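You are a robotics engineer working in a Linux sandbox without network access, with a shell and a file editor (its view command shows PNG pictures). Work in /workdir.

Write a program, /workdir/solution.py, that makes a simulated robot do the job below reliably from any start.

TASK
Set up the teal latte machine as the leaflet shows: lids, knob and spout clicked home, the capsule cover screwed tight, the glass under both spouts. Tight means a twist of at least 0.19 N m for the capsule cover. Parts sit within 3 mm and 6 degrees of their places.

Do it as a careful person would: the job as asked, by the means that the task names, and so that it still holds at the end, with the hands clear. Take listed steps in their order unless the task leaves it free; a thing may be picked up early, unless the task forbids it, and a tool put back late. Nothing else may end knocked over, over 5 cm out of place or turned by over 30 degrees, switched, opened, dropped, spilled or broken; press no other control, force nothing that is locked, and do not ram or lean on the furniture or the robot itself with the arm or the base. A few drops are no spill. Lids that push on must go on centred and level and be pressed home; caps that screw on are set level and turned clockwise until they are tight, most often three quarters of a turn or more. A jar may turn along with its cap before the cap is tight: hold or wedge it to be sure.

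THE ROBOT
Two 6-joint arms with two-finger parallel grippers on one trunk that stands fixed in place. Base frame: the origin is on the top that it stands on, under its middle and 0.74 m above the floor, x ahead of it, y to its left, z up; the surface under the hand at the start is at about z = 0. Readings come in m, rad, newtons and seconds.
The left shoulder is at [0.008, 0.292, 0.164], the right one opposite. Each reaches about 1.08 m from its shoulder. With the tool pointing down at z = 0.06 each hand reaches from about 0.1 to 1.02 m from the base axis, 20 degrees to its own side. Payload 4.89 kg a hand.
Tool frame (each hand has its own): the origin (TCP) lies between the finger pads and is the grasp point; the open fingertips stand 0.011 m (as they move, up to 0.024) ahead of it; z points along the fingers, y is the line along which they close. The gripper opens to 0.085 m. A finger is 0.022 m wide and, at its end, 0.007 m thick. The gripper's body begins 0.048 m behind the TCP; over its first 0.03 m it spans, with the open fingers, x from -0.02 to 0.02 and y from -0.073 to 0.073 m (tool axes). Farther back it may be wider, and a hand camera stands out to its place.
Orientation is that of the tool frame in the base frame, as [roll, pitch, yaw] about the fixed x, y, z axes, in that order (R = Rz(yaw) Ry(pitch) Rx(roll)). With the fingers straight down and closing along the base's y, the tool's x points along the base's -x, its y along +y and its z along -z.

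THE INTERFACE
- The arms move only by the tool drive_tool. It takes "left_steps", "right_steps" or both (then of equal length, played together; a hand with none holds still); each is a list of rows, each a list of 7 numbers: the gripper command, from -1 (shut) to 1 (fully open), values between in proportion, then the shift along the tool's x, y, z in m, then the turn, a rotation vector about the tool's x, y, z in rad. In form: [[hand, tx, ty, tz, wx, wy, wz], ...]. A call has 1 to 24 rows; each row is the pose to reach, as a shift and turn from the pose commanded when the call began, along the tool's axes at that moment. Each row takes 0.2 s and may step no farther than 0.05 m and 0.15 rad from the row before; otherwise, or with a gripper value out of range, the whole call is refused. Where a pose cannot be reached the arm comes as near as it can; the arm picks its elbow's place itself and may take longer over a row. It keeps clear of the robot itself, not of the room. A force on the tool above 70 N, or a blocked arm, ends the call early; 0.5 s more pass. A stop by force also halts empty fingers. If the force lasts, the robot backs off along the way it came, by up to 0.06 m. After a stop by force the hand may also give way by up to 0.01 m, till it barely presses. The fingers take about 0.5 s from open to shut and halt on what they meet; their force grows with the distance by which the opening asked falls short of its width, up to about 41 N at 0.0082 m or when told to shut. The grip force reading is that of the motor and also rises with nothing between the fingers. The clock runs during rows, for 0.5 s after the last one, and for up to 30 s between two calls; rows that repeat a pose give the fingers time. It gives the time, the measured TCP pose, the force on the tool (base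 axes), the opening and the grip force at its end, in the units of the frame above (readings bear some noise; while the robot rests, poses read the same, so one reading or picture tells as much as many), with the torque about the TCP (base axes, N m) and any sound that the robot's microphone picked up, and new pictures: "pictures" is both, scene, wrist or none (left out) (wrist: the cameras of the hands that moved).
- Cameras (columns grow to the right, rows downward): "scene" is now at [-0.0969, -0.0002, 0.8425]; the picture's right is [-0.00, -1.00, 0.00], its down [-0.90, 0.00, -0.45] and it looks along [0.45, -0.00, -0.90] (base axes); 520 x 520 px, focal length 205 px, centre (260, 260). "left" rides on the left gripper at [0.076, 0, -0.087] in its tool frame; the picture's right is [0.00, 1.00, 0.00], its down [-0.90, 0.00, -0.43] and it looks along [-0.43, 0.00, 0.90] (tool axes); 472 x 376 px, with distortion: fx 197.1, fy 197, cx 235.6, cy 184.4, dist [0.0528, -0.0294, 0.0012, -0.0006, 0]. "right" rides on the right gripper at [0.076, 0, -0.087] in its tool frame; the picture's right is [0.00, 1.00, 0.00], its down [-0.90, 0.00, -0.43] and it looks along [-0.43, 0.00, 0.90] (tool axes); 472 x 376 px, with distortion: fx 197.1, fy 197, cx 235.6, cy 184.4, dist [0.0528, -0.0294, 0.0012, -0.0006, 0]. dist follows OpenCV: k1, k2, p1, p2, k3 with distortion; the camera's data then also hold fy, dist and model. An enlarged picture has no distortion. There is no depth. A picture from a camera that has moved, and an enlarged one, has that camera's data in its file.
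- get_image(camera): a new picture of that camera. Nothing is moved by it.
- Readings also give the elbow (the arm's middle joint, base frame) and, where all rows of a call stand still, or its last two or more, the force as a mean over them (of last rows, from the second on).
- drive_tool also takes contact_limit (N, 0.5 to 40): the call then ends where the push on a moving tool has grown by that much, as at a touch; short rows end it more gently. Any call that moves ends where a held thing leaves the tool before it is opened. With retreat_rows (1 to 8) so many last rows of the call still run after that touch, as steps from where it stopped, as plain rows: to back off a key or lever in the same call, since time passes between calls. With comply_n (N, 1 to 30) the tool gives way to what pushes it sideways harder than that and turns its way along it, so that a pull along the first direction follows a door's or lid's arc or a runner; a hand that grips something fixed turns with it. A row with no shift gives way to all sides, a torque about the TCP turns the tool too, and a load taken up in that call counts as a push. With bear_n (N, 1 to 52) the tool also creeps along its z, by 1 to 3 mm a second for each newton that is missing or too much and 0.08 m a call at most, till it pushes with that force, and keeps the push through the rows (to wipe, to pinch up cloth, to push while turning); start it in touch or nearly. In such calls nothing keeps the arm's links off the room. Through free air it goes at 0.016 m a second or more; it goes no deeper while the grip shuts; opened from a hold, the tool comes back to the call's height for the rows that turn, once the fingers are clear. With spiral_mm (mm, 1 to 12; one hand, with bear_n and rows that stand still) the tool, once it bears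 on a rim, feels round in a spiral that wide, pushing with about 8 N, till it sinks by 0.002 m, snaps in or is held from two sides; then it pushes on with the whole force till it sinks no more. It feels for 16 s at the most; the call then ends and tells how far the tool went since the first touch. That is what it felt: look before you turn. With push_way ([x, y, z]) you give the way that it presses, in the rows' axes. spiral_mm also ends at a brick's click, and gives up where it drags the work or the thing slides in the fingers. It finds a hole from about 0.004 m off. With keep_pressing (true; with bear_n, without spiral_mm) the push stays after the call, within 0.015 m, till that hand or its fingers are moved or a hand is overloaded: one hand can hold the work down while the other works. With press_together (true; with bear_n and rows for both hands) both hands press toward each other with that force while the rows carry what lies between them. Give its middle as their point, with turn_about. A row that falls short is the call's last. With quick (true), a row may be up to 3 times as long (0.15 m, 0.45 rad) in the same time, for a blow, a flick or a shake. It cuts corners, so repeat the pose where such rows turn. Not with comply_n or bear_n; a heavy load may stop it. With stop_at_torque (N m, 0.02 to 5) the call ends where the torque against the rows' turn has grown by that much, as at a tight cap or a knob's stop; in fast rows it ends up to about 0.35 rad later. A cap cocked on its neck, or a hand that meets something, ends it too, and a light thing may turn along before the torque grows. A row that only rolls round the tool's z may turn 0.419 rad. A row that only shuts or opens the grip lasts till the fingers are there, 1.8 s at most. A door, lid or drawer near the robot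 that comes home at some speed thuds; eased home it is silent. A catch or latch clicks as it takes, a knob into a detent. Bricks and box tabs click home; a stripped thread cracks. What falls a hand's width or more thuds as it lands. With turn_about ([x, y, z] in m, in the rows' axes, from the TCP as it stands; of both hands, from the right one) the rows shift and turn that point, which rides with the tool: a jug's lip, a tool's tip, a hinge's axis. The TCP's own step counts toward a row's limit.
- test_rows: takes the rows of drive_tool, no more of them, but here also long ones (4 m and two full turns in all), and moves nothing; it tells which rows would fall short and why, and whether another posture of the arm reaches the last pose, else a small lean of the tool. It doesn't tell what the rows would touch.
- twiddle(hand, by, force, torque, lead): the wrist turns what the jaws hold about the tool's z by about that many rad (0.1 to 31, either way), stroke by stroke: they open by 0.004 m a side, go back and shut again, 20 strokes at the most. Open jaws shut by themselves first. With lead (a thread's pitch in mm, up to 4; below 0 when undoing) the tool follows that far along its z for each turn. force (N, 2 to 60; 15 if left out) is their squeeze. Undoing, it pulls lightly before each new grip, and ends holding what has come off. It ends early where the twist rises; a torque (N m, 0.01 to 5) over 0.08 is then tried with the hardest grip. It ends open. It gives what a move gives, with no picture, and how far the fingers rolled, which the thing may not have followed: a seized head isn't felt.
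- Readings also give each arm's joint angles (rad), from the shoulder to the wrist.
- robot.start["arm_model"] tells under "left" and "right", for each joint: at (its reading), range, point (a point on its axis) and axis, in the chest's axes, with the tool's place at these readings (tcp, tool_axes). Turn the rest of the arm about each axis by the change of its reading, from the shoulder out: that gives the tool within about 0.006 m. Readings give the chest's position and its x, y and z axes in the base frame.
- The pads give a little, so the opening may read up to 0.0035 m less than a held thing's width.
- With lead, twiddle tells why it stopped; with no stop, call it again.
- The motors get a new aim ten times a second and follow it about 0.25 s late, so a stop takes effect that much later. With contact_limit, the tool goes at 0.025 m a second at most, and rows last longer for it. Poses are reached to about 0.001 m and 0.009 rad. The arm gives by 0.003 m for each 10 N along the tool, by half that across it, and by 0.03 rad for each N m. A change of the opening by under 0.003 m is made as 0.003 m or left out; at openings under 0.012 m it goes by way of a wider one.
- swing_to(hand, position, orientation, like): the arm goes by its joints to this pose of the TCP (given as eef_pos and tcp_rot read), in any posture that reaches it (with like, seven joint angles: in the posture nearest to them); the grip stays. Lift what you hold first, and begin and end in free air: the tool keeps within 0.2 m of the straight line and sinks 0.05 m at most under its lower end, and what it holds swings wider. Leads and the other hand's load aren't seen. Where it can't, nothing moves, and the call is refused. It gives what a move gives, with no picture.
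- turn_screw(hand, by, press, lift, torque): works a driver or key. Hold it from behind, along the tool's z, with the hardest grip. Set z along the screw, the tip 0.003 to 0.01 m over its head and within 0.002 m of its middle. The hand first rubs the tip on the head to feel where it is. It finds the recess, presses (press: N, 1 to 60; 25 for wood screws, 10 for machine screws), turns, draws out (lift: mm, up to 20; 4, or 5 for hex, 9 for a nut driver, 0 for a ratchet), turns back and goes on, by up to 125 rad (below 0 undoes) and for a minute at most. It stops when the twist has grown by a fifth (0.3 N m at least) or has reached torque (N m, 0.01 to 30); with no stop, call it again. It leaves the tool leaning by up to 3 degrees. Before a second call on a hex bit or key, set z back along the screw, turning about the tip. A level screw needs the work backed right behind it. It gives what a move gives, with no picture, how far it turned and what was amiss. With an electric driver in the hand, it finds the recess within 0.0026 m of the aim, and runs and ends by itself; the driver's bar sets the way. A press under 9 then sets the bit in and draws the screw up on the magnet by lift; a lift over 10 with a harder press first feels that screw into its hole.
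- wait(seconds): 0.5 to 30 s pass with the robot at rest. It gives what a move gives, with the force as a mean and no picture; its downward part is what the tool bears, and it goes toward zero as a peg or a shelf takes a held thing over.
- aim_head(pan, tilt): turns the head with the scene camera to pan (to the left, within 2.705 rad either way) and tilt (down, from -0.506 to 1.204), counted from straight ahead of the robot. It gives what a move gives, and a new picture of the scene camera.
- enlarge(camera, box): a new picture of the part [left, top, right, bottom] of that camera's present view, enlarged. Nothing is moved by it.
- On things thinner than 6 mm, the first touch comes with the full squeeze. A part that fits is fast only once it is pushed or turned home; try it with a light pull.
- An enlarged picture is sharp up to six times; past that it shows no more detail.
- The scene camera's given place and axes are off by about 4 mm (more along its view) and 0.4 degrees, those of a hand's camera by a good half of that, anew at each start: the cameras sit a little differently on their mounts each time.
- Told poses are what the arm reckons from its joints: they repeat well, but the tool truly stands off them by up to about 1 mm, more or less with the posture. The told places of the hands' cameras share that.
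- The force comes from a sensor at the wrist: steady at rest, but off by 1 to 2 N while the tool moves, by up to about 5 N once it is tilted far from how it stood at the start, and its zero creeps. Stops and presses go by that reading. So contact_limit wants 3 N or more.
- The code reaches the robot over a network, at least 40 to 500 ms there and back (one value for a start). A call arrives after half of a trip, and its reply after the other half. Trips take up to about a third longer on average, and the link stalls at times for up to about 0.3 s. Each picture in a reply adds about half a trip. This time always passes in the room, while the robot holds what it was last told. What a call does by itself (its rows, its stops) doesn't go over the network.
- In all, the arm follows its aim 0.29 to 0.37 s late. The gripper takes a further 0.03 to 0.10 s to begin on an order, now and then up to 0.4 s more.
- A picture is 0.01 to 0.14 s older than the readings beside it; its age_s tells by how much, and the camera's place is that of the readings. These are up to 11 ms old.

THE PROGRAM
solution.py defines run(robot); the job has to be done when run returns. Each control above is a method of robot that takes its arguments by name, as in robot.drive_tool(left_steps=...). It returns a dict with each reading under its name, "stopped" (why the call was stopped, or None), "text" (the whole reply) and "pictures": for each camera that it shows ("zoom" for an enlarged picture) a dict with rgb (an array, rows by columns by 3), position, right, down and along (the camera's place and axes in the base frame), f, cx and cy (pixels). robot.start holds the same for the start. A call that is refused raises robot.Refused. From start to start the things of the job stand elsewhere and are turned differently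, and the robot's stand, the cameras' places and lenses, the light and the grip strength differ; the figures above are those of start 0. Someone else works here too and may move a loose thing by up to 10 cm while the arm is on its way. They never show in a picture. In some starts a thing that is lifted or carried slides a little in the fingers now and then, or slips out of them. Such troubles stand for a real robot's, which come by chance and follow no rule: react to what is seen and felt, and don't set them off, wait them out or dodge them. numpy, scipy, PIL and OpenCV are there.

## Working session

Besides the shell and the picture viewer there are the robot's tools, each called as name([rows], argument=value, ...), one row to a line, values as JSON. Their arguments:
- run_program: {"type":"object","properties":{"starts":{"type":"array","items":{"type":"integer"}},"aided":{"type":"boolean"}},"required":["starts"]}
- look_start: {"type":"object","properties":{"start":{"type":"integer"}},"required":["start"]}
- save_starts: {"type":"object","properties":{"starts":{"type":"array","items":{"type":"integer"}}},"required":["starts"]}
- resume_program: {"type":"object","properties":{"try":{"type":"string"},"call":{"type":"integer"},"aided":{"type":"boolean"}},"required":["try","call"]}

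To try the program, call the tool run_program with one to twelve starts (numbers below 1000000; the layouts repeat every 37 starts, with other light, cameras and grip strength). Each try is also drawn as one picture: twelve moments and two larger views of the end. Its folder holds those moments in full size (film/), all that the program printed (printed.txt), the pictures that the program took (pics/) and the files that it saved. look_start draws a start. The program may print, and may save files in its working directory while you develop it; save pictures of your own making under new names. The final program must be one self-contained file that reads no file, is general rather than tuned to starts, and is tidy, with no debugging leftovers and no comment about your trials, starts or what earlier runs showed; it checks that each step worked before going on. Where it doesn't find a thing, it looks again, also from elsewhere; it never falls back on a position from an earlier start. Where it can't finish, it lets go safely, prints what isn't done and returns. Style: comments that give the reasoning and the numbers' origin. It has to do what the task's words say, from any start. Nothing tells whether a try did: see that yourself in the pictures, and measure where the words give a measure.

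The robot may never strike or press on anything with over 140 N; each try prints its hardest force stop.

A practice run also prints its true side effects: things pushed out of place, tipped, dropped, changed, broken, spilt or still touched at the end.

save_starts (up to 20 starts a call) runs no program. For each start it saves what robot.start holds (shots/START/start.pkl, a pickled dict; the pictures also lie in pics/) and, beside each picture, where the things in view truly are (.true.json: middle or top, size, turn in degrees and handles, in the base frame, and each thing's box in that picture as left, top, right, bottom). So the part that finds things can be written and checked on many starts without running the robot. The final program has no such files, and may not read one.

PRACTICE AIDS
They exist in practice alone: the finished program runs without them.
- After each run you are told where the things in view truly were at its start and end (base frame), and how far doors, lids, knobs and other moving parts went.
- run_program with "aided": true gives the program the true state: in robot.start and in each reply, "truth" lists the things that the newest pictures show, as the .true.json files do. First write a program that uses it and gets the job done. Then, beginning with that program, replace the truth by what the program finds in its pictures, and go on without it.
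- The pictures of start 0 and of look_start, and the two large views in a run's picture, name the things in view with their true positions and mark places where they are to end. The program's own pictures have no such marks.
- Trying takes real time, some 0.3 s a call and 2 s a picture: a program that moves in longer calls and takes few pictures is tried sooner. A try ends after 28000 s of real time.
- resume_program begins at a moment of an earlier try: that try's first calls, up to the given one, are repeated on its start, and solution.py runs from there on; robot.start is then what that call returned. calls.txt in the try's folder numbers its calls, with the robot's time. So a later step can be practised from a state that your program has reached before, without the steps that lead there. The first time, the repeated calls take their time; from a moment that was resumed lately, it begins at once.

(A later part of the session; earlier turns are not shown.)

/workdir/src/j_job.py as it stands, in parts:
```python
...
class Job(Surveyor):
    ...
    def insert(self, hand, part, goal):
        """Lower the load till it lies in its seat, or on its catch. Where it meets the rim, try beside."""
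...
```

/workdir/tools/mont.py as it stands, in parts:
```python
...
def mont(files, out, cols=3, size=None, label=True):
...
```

```bash
cd /workdir && cat src/i_look.py src/e_find.py
```

```text
# -------------------------------------------------------------- surveying

# A square of the bench, to be searched in one picture, and the places of such squares.
PATCH = Thing('patch', Shape().mark(110, 110, 0, 10).mark(55, 55, 0, 10))
PATCHES = [shift(x, y) for x in (.1, .3, .5) for y in (-.42, -.22, -.02, .18, .36, .54)]
# From this merit on, a guess is worth a close look.
HUNCH = .33


class Surveyor(Planner):
    """Finds the things: the scene camera gives hunches, which a hand's camera confirms."""

    def __init__(self, robot):
        super().__init__(robot)
        self.ready = False
        self.unfound = set()

    def idle(self, hand, rests):
        """Bring an arm into one of these rests; if need be, the other arm makes way first."""
        other = self.other(hand)
        for aside in [other.joints, *self.rests(other)[:5]]:
            if self.gets_to(other, [aside]) and self.gets_to(hand, rests):
                return
        raise Trouble(f'no free way for the {hand.side} hand')

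    def retire(self, *hands):
        for hand in hands:
            self.idle(hand, self.rests(hand)[:6])

    # --- looking

    def middle_view(self):
        """The scene camera's view of the middle of the bench, up to the leaflet's height."""
        return self.look(None, [(x, y, z) for x, z in ((.2, 0), (.72, .38)) for y in (-.3, .32)], 0)

    def tiles(self):
        """The scene camera's view of the whole bench, in six pictures that overlap."""
        return [self.look(None, [(x + a, y + b, 0) for a in (-.17, .17) for b in (-.19, .19)], 0)
                for x in (.15, .45) for y in (-.34, .02, .38)]

    def glance(self, thing, pose, hands, margin):
        """A picture of a thing by the first of these cameras that has it in sight as it stands; or None."""
        for hand in hands:
            view = self.outlook(hand)
            sight = view.pose[:3, 3] - pose[:3, 3]
            # At six times, a hand's camera has 1.8 pixels to the millimetre at 0.65 m.
            near = hand is None or norm(sight) < min(.65, 1.5 * sight[2])
            if near and visible(view, thing.shape, pose) > (.6 if thing in (MACHINE, LEAFLET) else .9):
                return self.look(hand, apply(pose, thing.shape.hull), margin)
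        return None

    def eye_at(self, hand, point, distance, heading, slant):
        """The tool pose from which the hand's camera looks at this point, this far off the vertical.

        The point is put 15 degrees above the picture's middle, where the fingers don't hide it.
        """
        sight = unit(hand.camera.on_carrier[:3, :3] @ (0, -math.tan(15 * DEG), 1))
        tool = turn(z=heading) @ turn(y=math.pi - slant + math.asin(-sight[0]))
        return shift(*point) @ tool @ shift(*-(hand.camera.on_carrier[:3, 3] + distance * sight))

    def go_and_see(self, hand, thing, pose, margin, headings=np.arange(8) * 45 * DEG, distance=.38):
        """A picture of a thing from the place that shows most of it for the least way; or None."""
        self.retire(self.other(hand))
        points = apply(pose, thing.shape.hull)
        # Seen from 24 degrees off the vertical, both the top and the sides of a thing show well.
        slants, headings = np.transpose(list(itertools.product(np.array([24, 12, 36]) * DEG, headings)))
        joints = hand.solve([self.eye_at(hand, (points.min(0) + points.max(0)) / 2, distance, heading, slant)
                             for slant, heading in zip(slants, headings)])
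        free = self.space(hand).gaps(joints, hand.width, hand.load) > .025
        ways = np.abs(joints - hand.joints) @ (1, 1, 1, .5, .5, .3) + 4 * np.abs(slants - 24 * DEG)
        merits = {k: visible(self.outlook(hand, joints[k]), thing.shape, pose) - .02 * ways[k]
                  for k in np.flatnonzero(free)}
        best = [joints[k] for k in sorted(merits, key=merits.get, reverse=True)[:3] if merits[k] > .2]
        return self.look(hand, points, margin) if self.gets_to(hand, best) else None

    def close_look(self, thing, pose, margin, closer=False):
        """A picture of a thing by a hand's camera, a free and near one if it can be; or None."""
        hands = sorted(self.hands, key=lambda hand: (bool(hand.load), norm(hand.base * hand.mirror - pose[:3, 3])))
        views = (self.go_and_see(hand, thing, pose, margin, distance=.28 if closer else .38) for hand in hands)
        return not closer and self.glance(thing, pose, hands, margin) or next(filter(None, views), None)

    # --- the cameras' mounts

    def calibrate(self, hand):
        """Find how the hand's camera really sits, from views of the machine from three sides."""
        machine = self.places[MACHINE]
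        headings = yaw_of(machine) + (90 - hand.mirror[1] * np.array([0, -80, 80])) * DEG
        views = list(filter(None, (self.go_and_see(hand, MACHINE, machine, .02, heading + np.array([0, -.3, .3]), .33)
                                   for heading in headings)))
        terms = [(view, MACHINE.shape, lambda x, view=view: inv(view.told @ nudge(x[6:])) @ machine @ nudge(x[:6]))
                 for view in views]
        spread = np.r_[(10, 10, .3, .03, .03, 1) * MM_DEG, (3.5, 3.5, 3.5, .25, .25, .25) * MM_DEG]
        # By the scene camera the machine may be 20 mm off, as far as from one of its edges to the next.
        starts = [np.zeros(6)] + [x for view in views for x in hunt(view, MACHINE.shape, machine, spread[:6], machine)[:2]]
        x, met = max((fit(terms, spread, (7, 5, 3, 2, 1.2, .8, .8), np.r_[start, np.zeros(6)]) for start in starts),
                     key=lambda result: result[1])
        if len(views) < 2 or met < SEEN:
            raise Trouble(f'the {hand.side} camera does not show the machine where it was found')
        hand.camera.mount[:] = x[6:]
        self.places[MACHINE] = machine @ nudge(x[:6])

    def get_bearings(self):
        """Find the machine and the leaflet, and by the machine how the three cameras sit."""
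        for thing in (MACHINE, LEAFLET, ROOM):
            self.places.pop(thing, None)
        views = [self.middle_view()]
        for hand in (*self.hands, None):
            for worth, thing, pose in candidates(self.attitudes([MACHINE, LEAFLET]), views):
                if worth > FOUND and vacant(thing, pose, self.places):
                    self.places.setdefault(thing, pose)
            if MACHINE in self.places and LEAFLET in self.places:
                break
            if hand is None:
                raise Trouble('the machine and its leaflet are not both in sight')
            self.retire(hand)
            views = [self.middle_view(), self.look(hand, [(.2, -.5, 0), (.2, .5, 0), (.7, 0, .4)], 0)]
        self.places[ROOM] = self.places[LEAFLET] = find_leaflet(views[0], self.places[LEAFLET])
        # The hunches keep the shoulders off the tall things while the hands go round the machine.
        self.hunches = []
        self.suspect(self.tiles())
        guessed = self.places[MACHINE]
        for hand in self.hands:
            self.calibrate(hand)
        self.retire(*self.hands)
        view, machine = self.middle_view(), self.places[MACHINE]
        # The scene camera's error shifts all things about alike.
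        error = shift(*machine[:3, 3] - guessed[:3, 3])
        self.hunches = [(thing, error @ pose) for thing, pose in self.hunches]
        start = np.r_[(inv(view.told) @ error @ view.pose)[:3, 3], view.mount[3:]]
        mount, met = fit([(view, MACHINE.shape, lambda x: inv(view.told @ nudge(x)) @ machine)],
                         (4, 4, 6, .4, .4, .4) * MM_DEG, (5, 5, 3, 2, 1.2, 1), start)
        if met < SEEN:
            raise Trouble('the scene camera does not show the machine where the hands saw it')
        self.scene.mount[:] = mount
        # The room goes by the first picture, now with the camera's true pose: since then the leaflet may have been moved.
        self.places[ROOM] = self.places[LEAFLET] = find_leaflet(views[0], error @ self.places[LEAFLET])
        self.ready = True

    # --- keeping track

    def suspect(self, views):
        self.hunches += [(thing, pose) for worth, thing, pose in candidates(self.attitudes(self.missing()), views)
                         if worth > HUNCH]

    def review(self):
        """Someone else works here too: see that what stands loose, and is in sight, has stayed where it was."""
        for thing, pose in without(self.places, BENCH, MAST, LEAFLET, ROOM).items():
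            view = on_bench(thing, pose) and self.glance(thing, pose, [*self.hands, None], .015)
            if view:
                found, met, _ = judge([view], thing, pose)
                if met < .4 or norm(found[:3, 3] - pose[:3, 3]) > 5 * MM:
                    self.lose(thing, pose)
        if view := self.glance(LEAFLET, self.places[LEAFLET], [None], .1):
            self.places[LEAFLET] = find_leaflet(view, self.places[LEAFLET])

    def follow_hunches(self):
        """Take a close look at each hunch, a closer one where that leaves a doubt, and keep what they show."""
        while hunches := self.open_hunches():
            hunch = thing, pose = hunches[0]
            for closer in (False, True):
                worth, view = 0, self.close_look(*hunch, .04, closer)
                if view:
                    view.places = without(self.with_seated({**self.places, hunch[0]: hunch[1]}), hunch[0])
                    worth, thing, pose = identify(view, self.attitudes(self.missing()), hunch)
                aside = norm((middle_of(thing, pose) - middle_of(*hunch))[:2, 3]) > .015
                if aside or not HUNCH < worth <= FOUND:
                    break
            self.tried.append(hunch)
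            # Far from the picture's middle, only a very good fit is taken without a second look.
            if worth > (.7 if aside else FOUND):
                self.places[thing] = pose
                self.with_seated(self.places)
            elif aside and worth > HUNCH:
                self.hunches.insert(0, (thing, pose))

    def survey(self, part):
        """Know where everything is. What has been searched for in vain is searched for again when its turn comes."""
        if not self.ready:
            self.get_bearings()
        self.review()
        self.follow_hunches()
        sought = set(self.missing()) - self.unfound | {MACHINE, part}
        for patch in [None] + sorted(PATCHES, key=lambda patch: min(norm(patch[:3, 3] - point) for point in self.trail)):
            if not sought & set(self.missing()):
                break
            if patch is None:
                self.retire(*[hand for hand in self.hands if not hand.load])
            self.suspect([self.middle_view(), *self.tiles()] if patch is None
                         else list(filter(None, [self.close_look(PATCH, patch, .03)])))
            self.follow_hunches()
        self.hunches, self.tried, self.unfound = [], [], set(self.missing())
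        for thing in {MACHINE, part} & self.unfound:
            # Next time it is also looked for lying down.
            self.dropped.add(thing)
            self.failures[thing] += 1
            raise Trouble(f'the {thing.name} is nowhere to be seen')


# ---------------------------------------------------------- finding things

# The job's share of the bench, in cells of 1 cm.
CELLS = np.array([(x, y, 0) for x in np.arange(-.03, .7, .01) for y in np.arange(-.54, .63, .01)])
# Hues as log(red / green) and log(blue / green), less those of the bench's top in the same
# picture. That takes out the light and the camera's colour cast.
HUES = [('bench', 0, 0), ('clear', .03, .06), ('grey', .15, .12), ('cream', .19, .02), ('teal', -.3, .15),
        ('teal', -.1, .16), ('brown', .36, -.23), ('brown', .58, -.45), ('purple', .6, .85)]
# A shape that lies right has 0.6 to 0.9 of its edges met, one that lies wrong less than half.
SEEN = .5
# The merit of a right guess is 0.5 to 0.8; a wrong one gets near that only on another thing, which that then claims.
FOUND = .45
# How far a first guess may be off: shift (m) and turn (rad) in level axes, the camera's own errors included.
GUESSED = np.array([5, 5, 1.5, .3, .3, 4]) * MM_DEG
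# The same, as a rule and at the worst, by a camera whose mount is known: on the bench, and stuck in a hole or a seat.
ON_BENCH = np.array([[4, 4, .7, .15, .15, 3], [6, 6, .3, 0, 0, 5]]) * MM_DEG
STUCK = np.array([[3, 3, .7, 1.5, 1.5, 3], [3, 3, .7, 2.5, 2.5, 5]]) * MM_DEG
# Just let go in its seat. Between the pads, with y from one to the other; a round head may also roll there.
LET_GO = np.array([[2, 2, 1.5, 1.5, 1.5, 2], [4, 4, 3, 4, 4, 4]]) * MM_DEG
IN_HAND = np.array([[.4, .6, .5, .4, .3, .5], [4, .6, 5, .6, 5, .6]]) * MM_DEG
BY_ITS_HEAD = np.array([[.4, .6, .5, .4, .3, .5], [4, .6, 5, 2, 3, 4]]) * MM_DEG
# Closing in on a seat: the whole machine, and then the host with its play.
AS_A_WHOLE, WITH_PLAY = np.array([[1.5, 1.5, .7, .15, .15, .7], [1, 1, .4, .1, .1, .7]]) * MM_DEG


def without(places, *things):
    return {thing: pose for thing, pose in places.items() if thing not in things}


def at(image, pixels):
    return image[np.rint(pixels[:, 1]).astype(int), np.rint(pixels[:, 0]).astype(int)]


class Search:
    """One view, made ready for trying a thing at many places: its hues, and its edges where nothing known shows."""

    def __init__(self, view):
        # The tolerances below, which count in pixels, suit at most 0.9 of them to the millimetre.
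        sight = np.r_[(view.size / 2 - view.centre) / view.f, 1]
        scale = view.f * max(-sight @ view.pose[2, :3], .3) / view.pose[2, 3]
        self.view = view = view.shrunk(min(1., 900 / scale))
        self.cells = CELLS[clearance(CELLS + 3 * MM * UP, without(view.places, BENCH)) > 8 * MM]
        self.open = self.unexplained()
        hues = view.tints(1.2, 8)[..., 1:]
        bare = at(hues, self.showing(0)[1])
        bare = bare[::1 + len(bare) // 400]
        # The bench's top has one hue all over, so that is the commonest.
        alike = np.linalg.norm(bare[:, None] - bare, axis=2) < .03
        bench = np.median(bare[alike[alike.sum(1).argmax()]], 0) if len(bare) else 0
        self.hue = self.open * np.argmin([((hues - bench - np.float32(hue[1:])) ** 2).sum(2) for hue in HUES], 0)
        view.crests[:, ~self.open] = UNSEEN

    def unexplained(self):
        """The pixels that show neither the robot nor a thing that is known."""
        view = self.view
        columns, rows = view.size // 4
        grid = (np.dstack(np.meshgrid(range(columns), range(rows))).reshape(-1, 2) + .5) * view.size / (columns, rows)
        rays = np.c_[(grid - view.centre) / view.f, np.ones(len(grid))]
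        depths = view.pose[2, 3] / np.maximum(-rays @ view.pose[2, :3], .2)
        free = np.uint8(~view.hidden(rays * depths[:, None])).reshape(rows, columns)
        free = cv2.resize(free, tuple(view.size), interpolation=cv2.INTER_NEAREST) > 0
        free[[0, -1]] = free[:, [0, -1]] = False
        return free

    def showing(self, height):
        """The points at this height over the free cells that show in the view, with their pixels and depths."""
        points = self.cells + height * UP
        in_camera = apply(inv(self.view.pose), points)
        pixels = self.view.pixels(in_camera)
        keep = self.view.inside(pixels) & (in_camera[:, 2] > .05)
        keep[keep] = at(self.open, pixels[keep])
        return points[keep], pixels[keep], in_camera[keep, 2]

    def blobs(self, colours, height, radius, fill):
        """The points at this height where a patch of about this radius has these colours, the likeliest first.

        A thin thing fills only so much of the patch.
        """
        points, pixels, depths = self.showing(height)
        sums = cv2.integral(np.uint8(np.isin(self.hue, [k for k, hue in enumerate(HUES) if hue[0] in colours])))

        def share(reach):
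            half = np.maximum(reach * self.view.f / depths, 1.5)[:, None]
            low, high = (np.clip(np.rint(pixels + side * half), 0, self.view.size) for side in (-1, 1))
            a, b, c, d = (at(sums, np.c_[x[:, 0], y[:, 1]]) for x in (low, high) for y in (low, high))
            return (a - b - c + d) / (high - low).prod(1)

        # A wall has the colour all round, a part only in the middle.
        merits = share(.45 * radius) + share(.8 * radius) - 1.5 * share(2 * radius)
        for _ in range(6):
            if merits.max(initial=0) < .3 * fill:
                return
            best = points[merits.argmax()]
            yield best
            merits[np.linalg.norm(points - best, axis=1) < max(.8 * radius, .025)] = 0

    def guesses(self, thing, rest, yaws, spot=None):
        """(share of its edges that are roughly met, pose) for a thing that rests in this way, the best first.

        It is tried round this spot, or else wherever its colours show.
        """
        hull = apply(rest, thing.shape.hull)
        middle = (hull.min(0) + hull.max(0)) / 2
        radius = np.hypot(*(hull - middle)[:, :2].T).max()
        fill = min(1., .8 * cv2.contourArea(cv2.convexHull(np.float32(hull[:, :2] / radius))))
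        step, reach = max(2.5 * MM, radius / 40), max(.02, .5 * radius)
        steps = np.arange(-reach, reach + MM, step)
        camera, out = inv(self.view.pose), []
        offsets = np.array([(x, y, 0) for x in steps for y in steps])
        # The capsule's underside is of grey foil.
        colours = thing.colours + ('grey',) * (thing is CAPSULE and fallen(rest))
        for blob in self.blobs(colours, middle[2], radius, fill) if spot is None else [spot]:
            best = 0, None
            for yaw in np.arange(yaws[0], yaws[1] + 1e-3, min(2.2 * step / radius, 20 * DEG)):
                pose = standing(*blob[:2], yaw) @ shift(-middle[0], -middle[1]) @ rest
                _, points, normals, weight = self.view.facing(thing.shape, camera @ pose)
                some = np.s_[::1 + len(points) // 80]
                met = self.view.roughly_met(points[some] + offsets[:, None] @ camera[:3, :3].T, normals[some], weight[some])
                best = max(best, (met.max(), shift(*offsets[met.argmax()]) @ pose), key=lambda guess: guess[0])
            out.append(best)
        return sorted(out, key=lambda guess: -guess[0])


def middle_of(thing, pose):
    """A level frame in the middle of a thing."""
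    return shift(*apply(pose, thing.shape.hull).mean(0))


def kept_level(thing, pose, found):
    """The pose, slid and turned over what it stands on as far as it was found to be."""
    before, after = middle_of(thing, pose), middle_of(thing, found)
    return standing(*after[:2, 3], yaw_of(found @ inv(pose)), before[2, 3]) @ inv(before) @ pose


def judge(views, thing, pose):
    """A thing's pose by the best of these views, the share of its edges that they meet, and how much they show.

    The last is 1 for each sharp view of the whole thing.
    """
    shares = np.array([visible(view, thing.shape, pose) for view in views])
    # A view is sharp with 0.8 pixels to the millimetre, or with 40 across the thing.
    scales = np.array([view.f / norm(view.pose[:3, 3] - pose[:3, 3]) for view in views])
    weights = shares ** 2 * np.minimum(1, scales * max(1 / 800, thing.radius / 60))
    best = [k for k in np.argsort(-weights)[:3] if shares[k] > .4]
    if not best:
        return pose, 0., 0.
    reaches = max(7, 60 * thing.radius), 5, 3, 2, 1.2
    fits = [refit(views[k], thing.shape, pose, GUESSED, reaches, middle_of(thing, pose)) for k in best]
    met = np.average([met for _, met in fits], weights=weights[best])
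    return kept_level(thing, pose, fits[0][0]), met, weights[best].sum()


def merit(met, shown):
    """The share of a thing's edges that are met, drawn towards chance where little of it shows."""
    return (met * shown + UNSEEN * .2) / (shown + .2)


def candidates(rests, views):
    """(merit, thing, pose) for all that looks like a thing in one of its rests, the best first."""
    guesses, judged = [], []
    for search in map(Search, views):
        for thing, rest, yaws in rests:
            guesses += [(rough, thing, pose) for rough, pose in search.guesses(thing, rest, yaws)[:3] if rough > .3]
    for _, thing, pose in sorted(guesses, key=lambda guess: -guess[0]):
        if not any(other is thing and alike(thing, pose, found) for _, other, found in judged):
            found, met, shown = judge(views, thing, pose)
            judged.append((merit(met, shown), thing, found))
    return sorted(judged, key=lambda candidate: -candidate[0])


def find_leaflet(view, pose):
    """The leaflet's pose by a view of the scene camera; this pose, if it doesn't show."""
    view.places = without(view.places, LEAFLET, ROOM)
    fits = [(pose, SEEN), judge([view], LEAFLET, pose)]
    # Its panels repeat every 84 mm and have a printed frame: a fit that lies on those meets up to 0.9 of the edges.
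    if fits[1][1] < .93:
        guesses = [pose] + [guess for *_, guess in candidates([(LEAFLET, *LEAFLET.rests[0])], [view])[:2]]
        fits += [judge([view], LEAFLET, guess @ shift(.084 * step, back))
                 for guess in guesses for step in range(-2, 3) for back in (-.015, 0, .015)]
    return max(fits, key=lambda result: result[1] - .3 * norm(result[0][:3, 3] - pose[:3, 3]))[0]


def locate(view, thing, pose):
    """A thing's pose by a sharp view, from a guess up to 12 mm off, and the share of its edges met."""
    if not on_bench(thing, pose):
        return seek(view, thing.shape, pose, STUCK, middle_of(thing, pose))
    found, met = seek(view, thing.shape, pose, ON_BENCH, middle_of(thing, pose))
    return kept_level(thing, pose, found), met


def identify(view, rests, hunch):
    """(merit, thing, pose) for the thing, in one of its rests, that best explains a sharp view of a hunch's place."""
    def fitted(guesses):
        fits = [(thing, *locate(view, thing, pose)) for thing, pose in guesses]
        return [(merit(met, visible(view, thing.shape, pose) ** 2), thing, pose, met)
                for thing, pose, met in fits if vacant(thing, pose, view.places)]

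    def evidence(rival):
        """The edges that are met beyond what a wrong attitude meets. Most things that fall stay upright."""
        _, thing, pose, met = rival
        return view.edges(thing.shape, inv(view.pose) @ pose)[4].sum() * (met - .35) * (1 if fallen(pose) else 1.15)

    search, spot = Search(view), middle_of(*hunch)[:3, 3]
    guesses = sorted(((rough, thing, pose) for thing, rest, yaws in rests
                      for rough, pose in search.guesses(thing, rest, yaws, spot)), key=lambda guess: -guess[0])
    rivals = fitted([hunch] + [guess[1:] for guess in guesses[:5]])
    _, best, *_ = max(rivals, key=lambda rival: rival[0], default=(0, None))
    # The share of edges that are met would favour an attitude that shows nothing but an outline.
    rivals += fitted([(thing, pose) for _, thing, pose in guesses[5:] if thing is best])
    return max((rival for rival in rivals if rival[1] is best), key=evidence, default=(0, *hunch))[:3]


def alike(thing, a, b):
    step = inv(a) @ b
    return norm(step[:3, 3]) < 5 * MM and lean_of(step) < .2 and abs(wrap(yaw_of(step), thing.period or 1e-9)) < .1


def on_bench(thing, pose):
    return thing.shape.heights(pose)[0] < 3.5 * MM


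def fallen(pose):
    return lean_of(pose) > 45 * DEG


def vacant(thing, pose, places):
    """Whether none of these things stands on the bench where this one would."""
    points = np.vstack([thing.shape.hull, [frame[:3, 3] for frame, _ in thing.shape.blocks]])
    others = {other: there for other, there in without(places, BENCH, ROOM).items() if on_bench(other, there)}
    # A thin thing can't reach deep into another one, so those are compared by their footprints.
    own, *prints = [cv2.convexHull(np.float32(apply(there, other.shape.hull)[:, :2] / MM))
                    for other, there in [(thing, pose), *without(others, MACHINE, MAST).items()]]
    shared = any(cv2.intersectConvexConvex(own, other)[0] > .4 * min(map(cv2.contourArea, (own, other)))
                 for other in prints)
    return not on_bench(thing, pose) or not shared and clearance(apply(pose, points), others).min() > -3 * MM
```

```bash
cd /workdir && ls runs/024_start55/fits | grep -E "water_tank|tank_lid" | head -24; cat tools/mont.py; python3 - <<'E'
import sys; sys.path.insert(0,'tools')
from mont import mont
from PIL import Image
import glob
fs=['0281_water_tank','0285_water_tank','0288_water_tank','0307_water_tank','0321_water_tank','0349_water_tank']
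ims=[Image.open(f'runs/024_start55/fits/{f}.jpg') for f in fs]
mont(ims,'pics/m.png',3,520)
E
```

```text
0027_tank_lid.jpg
0033_water_tank.jpg
0080_tank_lid.jpg
0247_water_tank.jpg
0250_water_tank.jpg
0253_water_tank.jpg
0270_water_tank.jpg
0281_water_tank.jpg
0285_water_tank.jpg
0288_water_tank.jpg
0295_water_tank.jpg
0307_water_tank.jpg
0311_water_tank.jpg
0321_water_tank.jpg
0336_tank_lid.jpg
0339_tank_lid.jpg
0342_tank_lid.jpg
0348_tank_lid.jpg
0349_water_tank.jpg
0353_tank_lid.jpg
0361_tank_lid.jpg
0369_tank_lid.jpg
0375_tank_lid.jpg
0383_tank_lid.jpg
import sys
from PIL import Image, ImageDraw
def mont(files, out, cols=3, size=None, label=True):
    ims=[Image.open(f).convert('RGB') if isinstance(f,str) else f for f in files]
    if size: ims=[i.resize((size,int(i.height*size/i.width)),Image.LANCZOS) for i in ims]
    w=max(i.width for i in ims); h=max(i.height for i in ims)
    rows=(len(ims)+cols-1)//cols
    W=Image.new('RGB',(w*cols,h*rows))
    d=ImageDraw.Draw(W)
    for k,i in enumerate(ims):
        W.paste(i,(w*(k%cols),h*(k//cols)))
        if label and isinstance(files[k],str): d.text((w*(k%cols)+3,h*(k//cols)+3),files[k].split('/')[-1][:-4],fill=(255,255,0))
    W.save(out)
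if __name__=='__main__':
    cols=int(sys.argv[1]); size=int(sys.argv[2])
    mont(sys.argv[3:],'pics/m.png',cols,size or None)
```

View /workdir/pics/m.png

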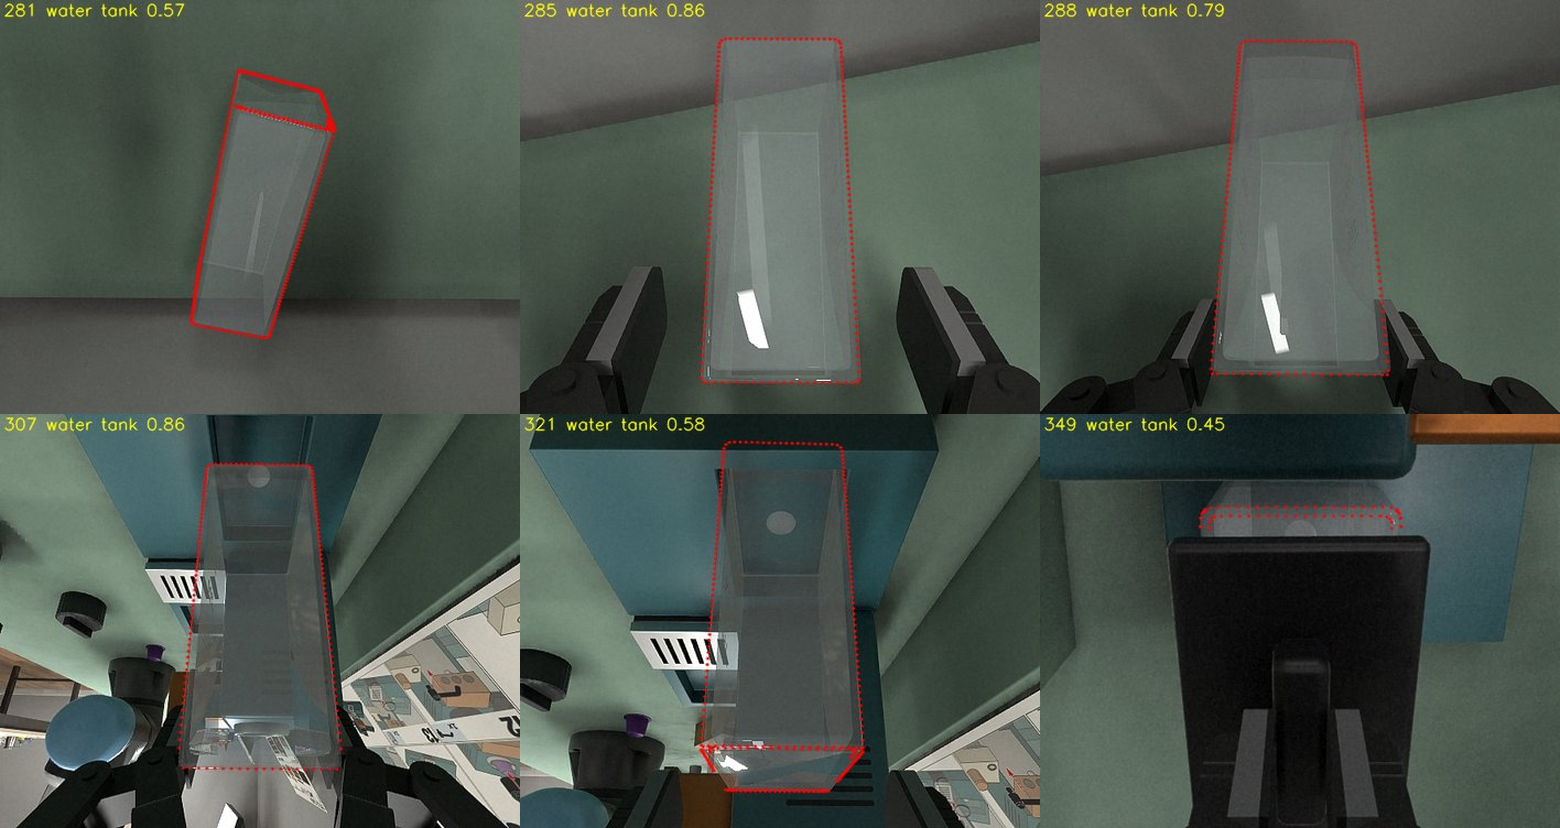

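```bash
cd /workdir && cat src/d_view.py src/b_shape.py
```

```text
# ----------------------------------------------------- pictures and fitting

# What an edge counts that is out of sight: about as much as one that meets something by chance.
UNSEEN = .25
CHANCE = np.random.default_rng(0)


class View:
    """An enlarged picture, which has no distortion, with its camera.

    'told' is the camera's pose as the robot reckons it; 'mount' (shared by all views of
    that camera) holds the correction for how it really sits. What may hide an edge is listed in
    'places' (the things, as far as they are known), in 'screens' (the hands, as shape and
    pose) and in 'balls' (the arms, as x, y, z and radius).
    """

    def __init__(self, picture, told, mount, places, screens, balls):
        self.rgb, self.size = picture['rgb'], np.array(picture['rgb'].shape[1::-1])
        self.f, self.centre = picture['f'], np.array([picture['cx'], picture['cy']]) - .5
        self.told, self.mount, self.places, self.screens, self.balls = told, mount, places, screens, balls
        self._slopes = {}

    @property
    def pose(self):
        return self.told @ nudge(self.mount)

    def shrunk(self, factor):
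        cx, cy = (self.centre + .5) * factor
        rgb = cv2.resize(self.rgb, None, fx=factor, fy=factor, interpolation=cv2.INTER_AREA)
        return View(dict(rgb=rgb, f=self.f * factor, cx=cx, cy=cy),
                    self.told, self.mount, self.places, self.screens, self.balls)

    def pixels(self, in_camera):
        return in_camera[..., :2] / np.maximum(in_camera[..., 2:], 1e-3) * self.f + self.centre

    def project(self, points):
        return self.pixels(apply(inv(self.pose), points))

    def inside(self, pixels, border=3):
        return ((pixels > border) & (pixels < self.size - 1 - border)).all(-1)

    def tints(self, blur, black):
        """Log brightness, log(red / green) and log(blue / green): alike in light and in shade.

        'black' is added first, to keep the grain of dark places down.
        """
        light = cv2.GaussianBlur(np.log(self.rgb.astype(np.float32) + black), (0, 0), blur)
        return np.dstack([light.mean(2), light[..., ::2] - light[..., 1:2]])

    def slopes(self, blur):
        """The tints' gradients at this blur, along x and then along y, each in units of its own grain."""
        if blur not in self._slopes:
            image = self.tints(blur, 25)
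            gx, gy = cv2.Sobel(image, -1, 1, 0), cv2.Sobel(image, -1, 0, 1)
            grain = np.percentile(np.hypot(gx[::3, ::3], gy[::3, ::3]), 35, axis=(0, 1))
            grain = np.float32(math.sqrt(3) * np.maximum(grain, np.array([.012, .004, .004]) / blur))
            self._slopes[blur] = np.dstack([gx / grain, gy / grain])
        return self._slopes[blur]

    def crests(self):
        """For each of eight directions, how firm an edge across it lies within a pixel or two."""
        gx, gy = np.dsplit(self.slopes(1.2), 2)
        xx, xy, yy = (gx * gx).sum(2), (gx * gy).sum(2), (gy * gy).sum(2)
        out = np.zeros((8, *xx.shape), np.float32)
        for k in range(8):
            c, s = math.cos(k * math.pi / 8), math.sin(k * math.pi / 8)
            strength = np.sqrt(np.maximum(3 * (c * c * xx + 2 * c * s * xy + s * s * yy) - 2 * (xx + yy), 0))
            crest = firmness(strength) * (strength > .92 * cv2.dilate(strength, None))
            out[k] = cv2.blur(cv2.dilate(crest, None), (3, 3))
        out[:, [0, -1]] = out[:, :, [0, -1]] = UNSEEN
        return out

    def roughly_met(self, in_camera, normals, weight):
        """The share of these edge samples that lie on a crest, for each row of their points in the camera's frame."""
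        column, row = np.clip(np.rint(self.pixels(np.float32(in_camera))), 0, self.size - 1).astype(int).T
        direction = np.rint(np.arctan2(normals[:, 1], normals[:, 0]) * 8 / math.pi).astype(int) % 8
        return weight @ self.crests[direction[:, None], row, column] / weight.sum()

    def response(self, pixels, normals, tone, blur, averaged):
        """How strong an edge across these normals is at these pixels (rows by columns).

        Some edges are averaged over five places along them, which halves the grain.
        """
        steps = [averaged * normals[..., ::-1] * (k, -k) for k in (-6, -3, 0, 3, 6)]
        g = sum(cv2.remap(self.slopes(blur), (pixels + step).astype(np.float32), None, cv2.INTER_LINEAR)
                for step in steps) * np.where(averaged, .4, .2)
        nx, ny = normals[..., :1], normals[..., 1:]
        across = g[..., :3] * nx + g[..., 3:] * ny
        along = g[..., 3:] * nx - g[..., :3] * ny
        strength = np.sqrt(np.maximum((across ** 2 - 2 * along ** 2).sum(-1), 0))
        return np.where(tone * across.sum(-1) < 0, 0, strength)

    def hidden(self, in_camera, own=None):
        """Which of these points of the camera's frame lie behind something other than their own shape."""
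        pose = self.pose
        middles, rays = apply(inv(pose), self.balls[:, :3]), unit(in_camera)
        along = rays @ middles.T
        hidden = ((along > 0) & (along < np.linalg.norm(in_camera, axis=1)[:, None])
                  & ((middles ** 2).sum(1) - along ** 2 < self.balls[:, 3] ** 2)).any(1)
        for screen, place in self.screens + [(thing.shape, place) for thing, place in self.places.items()]:
            if screen.solids and screen.solids is not getattr(own, 'solids', None) and not hidden.all():
                there = inv(place) @ pose
                hidden[~hidden] = screen.hides(apply(there, in_camera[~hidden]), there[:3, 3], 1.2 * MM)
        return hidden

    def facing(self, shape, seen):
        """The samples of a shape that face the camera; their points in its frame, normals in the picture, weights.

        'seen' is the shape's pose in the camera's frame.
        """
        s = shape.samples[shape.shown(inv(seen)[:3, 3])]
        points = apply(seen, s[:, :3])
        step = self.pixels(apply(seen, s[:, :3] + 1e-4 * s[:, 3:6])) - self.pixels(points)
        # An edge that runs towards the camera is foreshortened, and counts for less.
        share = np.minimum(np.linalg.norm(step, axis=1) * np.abs(points[:, 2]) / self.f / 1e-4, 1)
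        # So do marks on a face that is seen at a grazing angle, since they crowd together.
        squarely = np.abs((unit(points) @ seen[:3, :3] * s[:, 6:9]).sum(1))
        share *= np.where((s[:, 6:9] == s[:, 9:12]).all(1), np.minimum(squarely / .3, 1), 1)
        keep = share > .25
        return s[keep], points[keep], unit(step[keep])[:, ::-1] * (1, -1), (share * s[:, 14])[keep]

    def edges(self, shape, seen):
        """Those of the facing samples that show in the picture; their pixels, normals, depths and weights."""
        s, points, normals, weight = self.facing(shape, seen)
        pixels = self.pixels(points)
        keep = self.inside(pixels) & (points[:, 2] > .03)
        keep[keep] = ~self.hidden(points[keep], shape)
        return s[keep], pixels[keep], normals[keep], points[keep, 2], weight[keep]


def firmness(strength):
    """0 for grain, towards 1 for any true edge: strong edges must not outvote faint ones."""
    return strength ** 2 / (strength ** 2 + 9)


def match(view, shape, seen, reach):
    """Pair each edge sample with the likeliest edge of the picture within reach (m) of it."""
    s, pixels, normals, depth, weight = view.edges(shape, seen)
    if len(s) < 4:
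        return None
    scale = view.f / np.median(depth)
    span = max(2.5, reach * scale)
    offsets = np.linspace(-span, span, 2 * min(30, int(2 * span)) + 1)
    probe = pixels[:, None] + normals[:, None] * offsets[:, None]
    # The edges of clear things are always faint. Others are averaged where they run straight for 24 pixels.
    averaged = shape.clear | (s[:, 15] * scale > 24)
    strength = view.response(probe, normals[:, None], s[:, 13:14], 1.2 if span < 12 else 2., averaged[:, None, None])
    left, middle, right = strength[:, :-2], strength[:, 1:-1], strength[:, 2:]
    merit = ((middle >= left) & (middle > right)) * firmness(middle) * middle ** .25
    merit = merit * np.exp(-(offsets[1:-1] / span) ** 2 * 1.5)
    row, best = np.arange(len(s)), merit.argmax(1)
    a, b, c = left[row, best], middle[row, best], right[row, best]
    peak = np.clip((a - c) / np.minimum(2 * (a - 2 * b + c), -1e-6), -.5, .5)
    offset = offsets[best + 1] + peak * (offsets[1] - offsets[0])
    return dict(points=s[:, :3], normals=normals, found=pixels + normals * offset[:, None],
                metres=depth / view.f, full=weight, weight=weight * firmness(b) * (merit[row, best] > 0))


def fit(terms, spread, reaches, start=0.):
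    """Move the parameters from their start till the shapes' edges lie on those of the pictures.

    terms: (view, shape, function from the parameters to the shape's pose in the camera's frame).
    spread: how large each parameter is expected to be. reaches: the shrinking search width, in mm.
    Gives the parameters and the share of the edges that were met.
    """
    x = np.zeros(len(spread)) + start
    for reach in reaches:
        pairs = [(view, seen, match(view, shape, seen(x), reach * MM)) for view, shape, seen in terms]
        pairs = [pair for pair in pairs if pair[2]]
        if not pairs:
            return x, 0.

        def gaps(x):
            return np.concatenate([((view.pixels(apply(seen(x), m['points'])) - m['found'])
                                    * m['normals']).sum(1) * m['metres'] for view, seen, m in pairs])

        weight, full, metres = (np.concatenate([m[key] for _, _, m in pairs])
                                for key in ('weight', 'full', 'metres'))
        gap = gaps(x)
        slope = np.array([(gaps(x + step) - gap) / 1e-3 for step in np.diag(spread * 1e-3)]).T
        # Neighbouring samples err together, hence the generous 0.6 mm for each.
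        noise = np.maximum(.6 * MM, metres)
        here, change = x / spread, np.zeros(len(x))
        for _ in range(6):
            width = np.maximum(reach * .3 * MM, .6 * metres)
            w = weight / (1 + ((gap + slope @ change) / width) ** 2) ** 2 / noise ** 2
            normal = slope.T @ (slope * w[:, None]) + np.eye(len(x))
            change = -np.linalg.solve(normal, slope.T @ (w * gap) + here)
        x = x + change * spread
    met = np.exp(-(gaps(x) / np.maximum(.7 * MM, 1.3 * metres)) ** 2)
    return x, float((weight * met).sum() / full.sum())


def refit(view, shape, pose, spread, reaches=(5, 3, 2, 1.2, .8, .8), about=None):
    """A shape's pose by this view, and the share of its edges that it shows there.

    The spread counts in the shape's own frame, or in the frame 'about'.
    """
    about = pose if about is None else about
    seen, rest = inv(view.pose) @ about, inv(about) @ pose
    x, met = fit([(view, shape, lambda x: seen @ nudge(x) @ rest)], spread, reaches)
    return about @ nudge(x) @ rest, met


def visible(view, shape, pose):
    """The share of a shape's edges, of those that face the camera, that nothing hides or cuts off."""
    seen = inv(view.pose) @ pose
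    return len(view.edges(shape, seen)[0]) / max(1, len(view.facing(shape, seen)[0]))


def hunt(view, shape, pose, spread, about):
    """The few shifts and turns, of thousands within this spread, that bring most of a shape's edges together."""
    s, _, normals, depth, weight = view.edges(shape, inv(view.pose) @ pose)
    if len(s) < 8:
        return []
    some = np.s_[::1 + len(s) // 100]
    points, seen = apply(inv(about) @ pose, s[some, :3]), inv(view.pose) @ about
    best = np.zeros((1, 6))
    # Each round scatters less widely round the best of the last, and looks at a finer picture (pixels to the mm).
    for scatter, fineness, kept in ((1, .7, 24), (.3, 1, 14), (.12, 1.6, 6)):
        coarse = view.shrunk(min(1., fineness / MM * np.median(depth) / view.f))
        tries = np.vstack([best, *(best[:, None] + CHANCE.normal(0, scatter, (len(best), 4000 // len(best), 6)))])
        steps = tries * spread
        moved = points @ Rotation.from_rotvec(-steps[:, 3:]).as_matrix() + steps[:, None, :3]
        merits = coarse.roughly_met(apply(seen, moved), normals[some], weight[some]) - .003 * (tries ** 2).sum(1)
        chosen = []
        for _ in range(kept):
            chosen.append(merits.argmax())
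            merits[((moved[:, ::5] - moved[chosen[-1], ::5]) ** 2).sum(2).mean(1) < (2 * MM) ** 2] = -1
        best = tries[chosen]
    return best * spread


def seek(view, shape, pose, spreads, about, doubt=.04):
    """A shape's pose by a sharp view, and the share of its edges met.

    It is expected within the first spread of this pose, but may lie anywhere within the second. A plain fit
    would then settle on a neighbouring edge, such as the grid's next slot or a shadow's rim. A far pose
    has to beat the near one by the share 'doubt'.
    """
    def shown(there):
        return view.edges(shape, inv(view.pose) @ there)[4].sum() + 1

    def worth(found, met):
        """Nothing is gained by hiding edges, and of two fits that are alike the nearer is the likelier."""
        stray = np.linalg.norm(apply(found, shape.hull) - apply(pose, shape.hull), axis=1).mean()
        return UNSEEN + (met - UNSEEN) * min(1., shown(found) / shown(pose)) - 5 * stray

    near, far = spreads
    plain = refit(view, shape, pose, near, (2.5, 1.5, 1, .8, .8), about)
    rivals = [refit(view, shape, there @ inv(about) @ pose, np.maximum(near, far / 3), (1.5, 1, .8, .8), there)
              for there in (about @ nudge(x) for x in hunt(view, shape, pose, far, about))]
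    return max([plain] + rivals, key=lambda result: worth(*result) + doubt * (result is plain))

# ----------------------------------------------------------------- shapes

def rounded(a, b, r, facets):
    """Corners, anticlockwise, of a rectangle of half sizes a, b with corner radius r."""
    r = max(r, 1e-4)
    steps = np.linspace(0, 1, facets + 1) if facets else np.array([.5])
    out = []
    for quarter, (sx, sy) in enumerate(((1, 1), (-1, 1), (-1, -1), (1, -1))):
        t = (quarter + steps) * math.pi / 2
        out.append(np.c_[sx * (a - r) + r * np.cos(t), sy * (b - r) + r * np.sin(t)])
    return np.vstack(out)


class Shape:
    """The edges of a thing as a camera sees them, the convex solids that hide edges, and the
    rounded blocks that the arms keep clear of.

    Sizes are given in mm. Each edge sample has a point, a tangent and the normals of
    the two faces that meet there. A crease shows if either face is turned to the
    camera; any other edge only where it is the outline. 'tone' tells, where it is
    known, whether the left of the tangent (seen from above) is the lighter side. Last come
    the sample's weight and the length of the straight stretch that it lies on.
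    """
    SPACING = 2.5

    def __init__(self, clear=False):
        self.clear = clear
        self.samples = np.zeros((0, 16))
        self.solids, self.blocks = [], []

    def _edges(self, starts, ends, normals_a, normals_b, crease, at, tone=0):
        rows = []
        for p, q, a, b, sharp in zip(starts, ends, normals_a, normals_b, crease):
            length = norm(q - p)
            if length < .2:
                continue
            count = max(1, round(length / self.SPACING))
            turned = at[:3, :3] @ np.c_[(q - p) / length, a, b]
            for k in range(count):
                point = apply(at, (p + (q - p) * (k + .5) / count) * MM)
                rows.append([*point, *turned.T.ravel(), sharp, tone, min(1., length / self.SPACING), length * MM])
        if rows:
            self.samples = np.vstack([self.samples, rows])

    def body(self, a, b, r, levels, at=(0, 0), frame=None, edges='creases', hides=True):
        """A convex body: a rounded rectangle, drawn in by an inset at each level (z, inset).

        edges is 'creases', 'outline' (for a body whose corners are rounded off) or None.
        """
        at = (np.eye(4) if frame is None else frame) @ shift(at[0] * MM, at[1] * MM)
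        low, high = levels[0][0], levels[-1][0]
        self.blocks.append((at @ shift(z=(low + high) / 2 * MM), np.array([a, b, (high - low) / 2, r]) * MM))
        facets = 10 if r == a == b else 3 if r else 0
        rings = [np.c_[rounded(a - d, b - d, r - d, facets), np.full(4 * facets + 4, z)]
                 for z, d in levels]
        if r == a == b:
            rings = [np.delete(ring, np.s_[facets::facets + 1], 0) for ring in rings]
        side = unit(np.roll(rings[0], -1, 0) - rings[0])
        up = np.tile(UP, (len(side), 1))
        faces = [-up] + [unit(np.cross(side, hi - lo)) for lo, hi in zip(rings, rings[1:])] + [up]
        planes = np.vstack([np.c_[n, -(n * ring).sum(1) * MM] for n, ring in zip(faces[1:-1], rings)]
                           + [[0, 0, -1, low * MM], [0, 0, 1, -high * MM]])
        if hides and not self.clear:
            middle, size = self.blocks[-1]
            self.solids.append((planes @ inv(at), middle[:3, 3], norm(size[:3])))
        if not edges:
            return self
        limit = math.cos(50 * DEG) if edges == 'creases' else -1
        for ring, below, above in zip(rings, faces, faces[1:]):
            self._edges(ring, np.roll(ring, -1, 0), below, above, (below * above).sum(1) < limit, at)
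        for lo, hi, face in zip(rings, rings[1:], faces[1:]):
            before = np.roll(face, 1, 0)
            self._edges(lo, hi, before, face, (before * face).sum(1) < limit, at)
        return self

    def box(self, a, b, z0, z1, at=(0, 0), **more):
        return self.body(a, b, 0, [(z0, 0), (z1, 0)], at, **more)

    def drum(self, r, levels, at=(0, 0), **more):
        return self.body(r, r, r, levels, at, **more)

    def hollow(self, a, b, floor, top, wall):
        """Give a body that hides nothing by itself a floor and four walls that do. a, b: half its inner sizes."""
        blocks = list(self.blocks)
        self.box(a, b, 0, floor, edges=None)
        for side in (-1, 1):
            self.box(wall / 2, b + wall / 2, floor, top, (side * (a + wall / 2), 0), edges=None)
            self.box(a, wall / 2, floor, top, (0, side * (b + wall / 2)), edges=None)
        self.blocks = blocks
        return self

    def mark(self, a, b, r, z, at=(0, 0), tone=0, face=1):
        """A closed line on a face that looks up (or, with face -1, down).

        Its tone is +1 if it is lighter inside, -1 if darker.
        """
        ring = rounded(a, b, r, 10 if r == a == b else 3 if r else 0)[::face]
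        return self.line(np.vstack([ring, ring[:1]]) + at, z, tone, face)

    def ring(self, r, z, at=(0, 0), tone=0, face=1):
        return self.mark(r, r, r, z, at, tone, face)

    def line(self, corners, z, tone=0, face=1):
        points = np.c_[corners, np.full(len(corners), z)].astype(float)
        normals = np.tile(face * UP, (len(points) - 1, 1))
        self._edges(points[:-1], points[1:], normals, normals, np.ones(len(normals)), np.eye(4), tone)
        return self

    def shown(self, eye):
        """Which samples show from this point of the shape's own frame."""
        s = self.samples
        sight = eye - s[:, :3]
        a, b = (s[:, 6:9] * sight).sum(1) > 0, (s[:, 9:12] * sight).sum(1) > 0
        mask = np.where(s[:, 12] > 0, a | b | self.clear, a != b)
        mask[mask] = ~self.hides(s[mask, :3], eye, -.3 * MM)
        return mask

    def hides(self, points, eye, grow):
        """Which points lie behind the solids, when these are grown by so much."""
        hidden = np.zeros(len(points), bool)
        rays = unit(points - eye)
        for planes, middle, radius in self.solids:
            offset = middle - eye
            near = ~hidden & (offset @ offset - (rays @ offset) ** 2 < (radius + 2 * MM) ** 2)
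            if not near.any():
                continue
            start = points[near] @ planes[:, :3].T + (planes[:, 3] - grow)
            end = planes[:, :3] @ eye + planes[:, 3] - grow
            with np.errstate(divide='ignore', invalid='ignore'):
                t = start / (start - end)
            enter = np.where(start > 0, np.where(end < 0, t, 2.), 0.).max(1)
            leave = np.where((end > 0) & (start <= 0), t, 1.).min(1)
            hidden[near] = enter < leave
        return hidden

    def rod(self, r, start, end, **more):
        """A round rod between two points."""
        way = np.subtract(end, start, dtype=float)
        axis = unit(np.cross(UP, way)) * math.acos(way[2] / norm(way))
        frame = shift(*np.multiply(start, MM)) @ turn(*axis)
        return self.drum(r, [(0, 0), (norm(way), 0)], frame=frame, **more)

    def heights(self, pose):
        """The lowest and the highest z of the blocks, with the shape at this pose."""
        ends = []
        for frame, size in self.blocks:
            up = pose[2] @ frame
            half = np.abs(up[:3]) @ (size[:3] - (size[3], size[3], 0)) + size[3] * norm(up[:2])
            ends += [up[3] - half, up[3] + half]
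        return min(ends), max(ends)

    def hull(self):
        """At most 80 points, spread evenly over the edges."""
        points = self.samples[:, :3]
        chosen, gaps = [], np.full(len(points), np.inf)
        while len(chosen) < 80 and gaps.max() > 3 * MM:
            chosen.append(points[gaps.argmax()])
            gaps = np.minimum(gaps, np.linalg.norm(points - chosen[-1], axis=1))
        return np.array(chosen)
```

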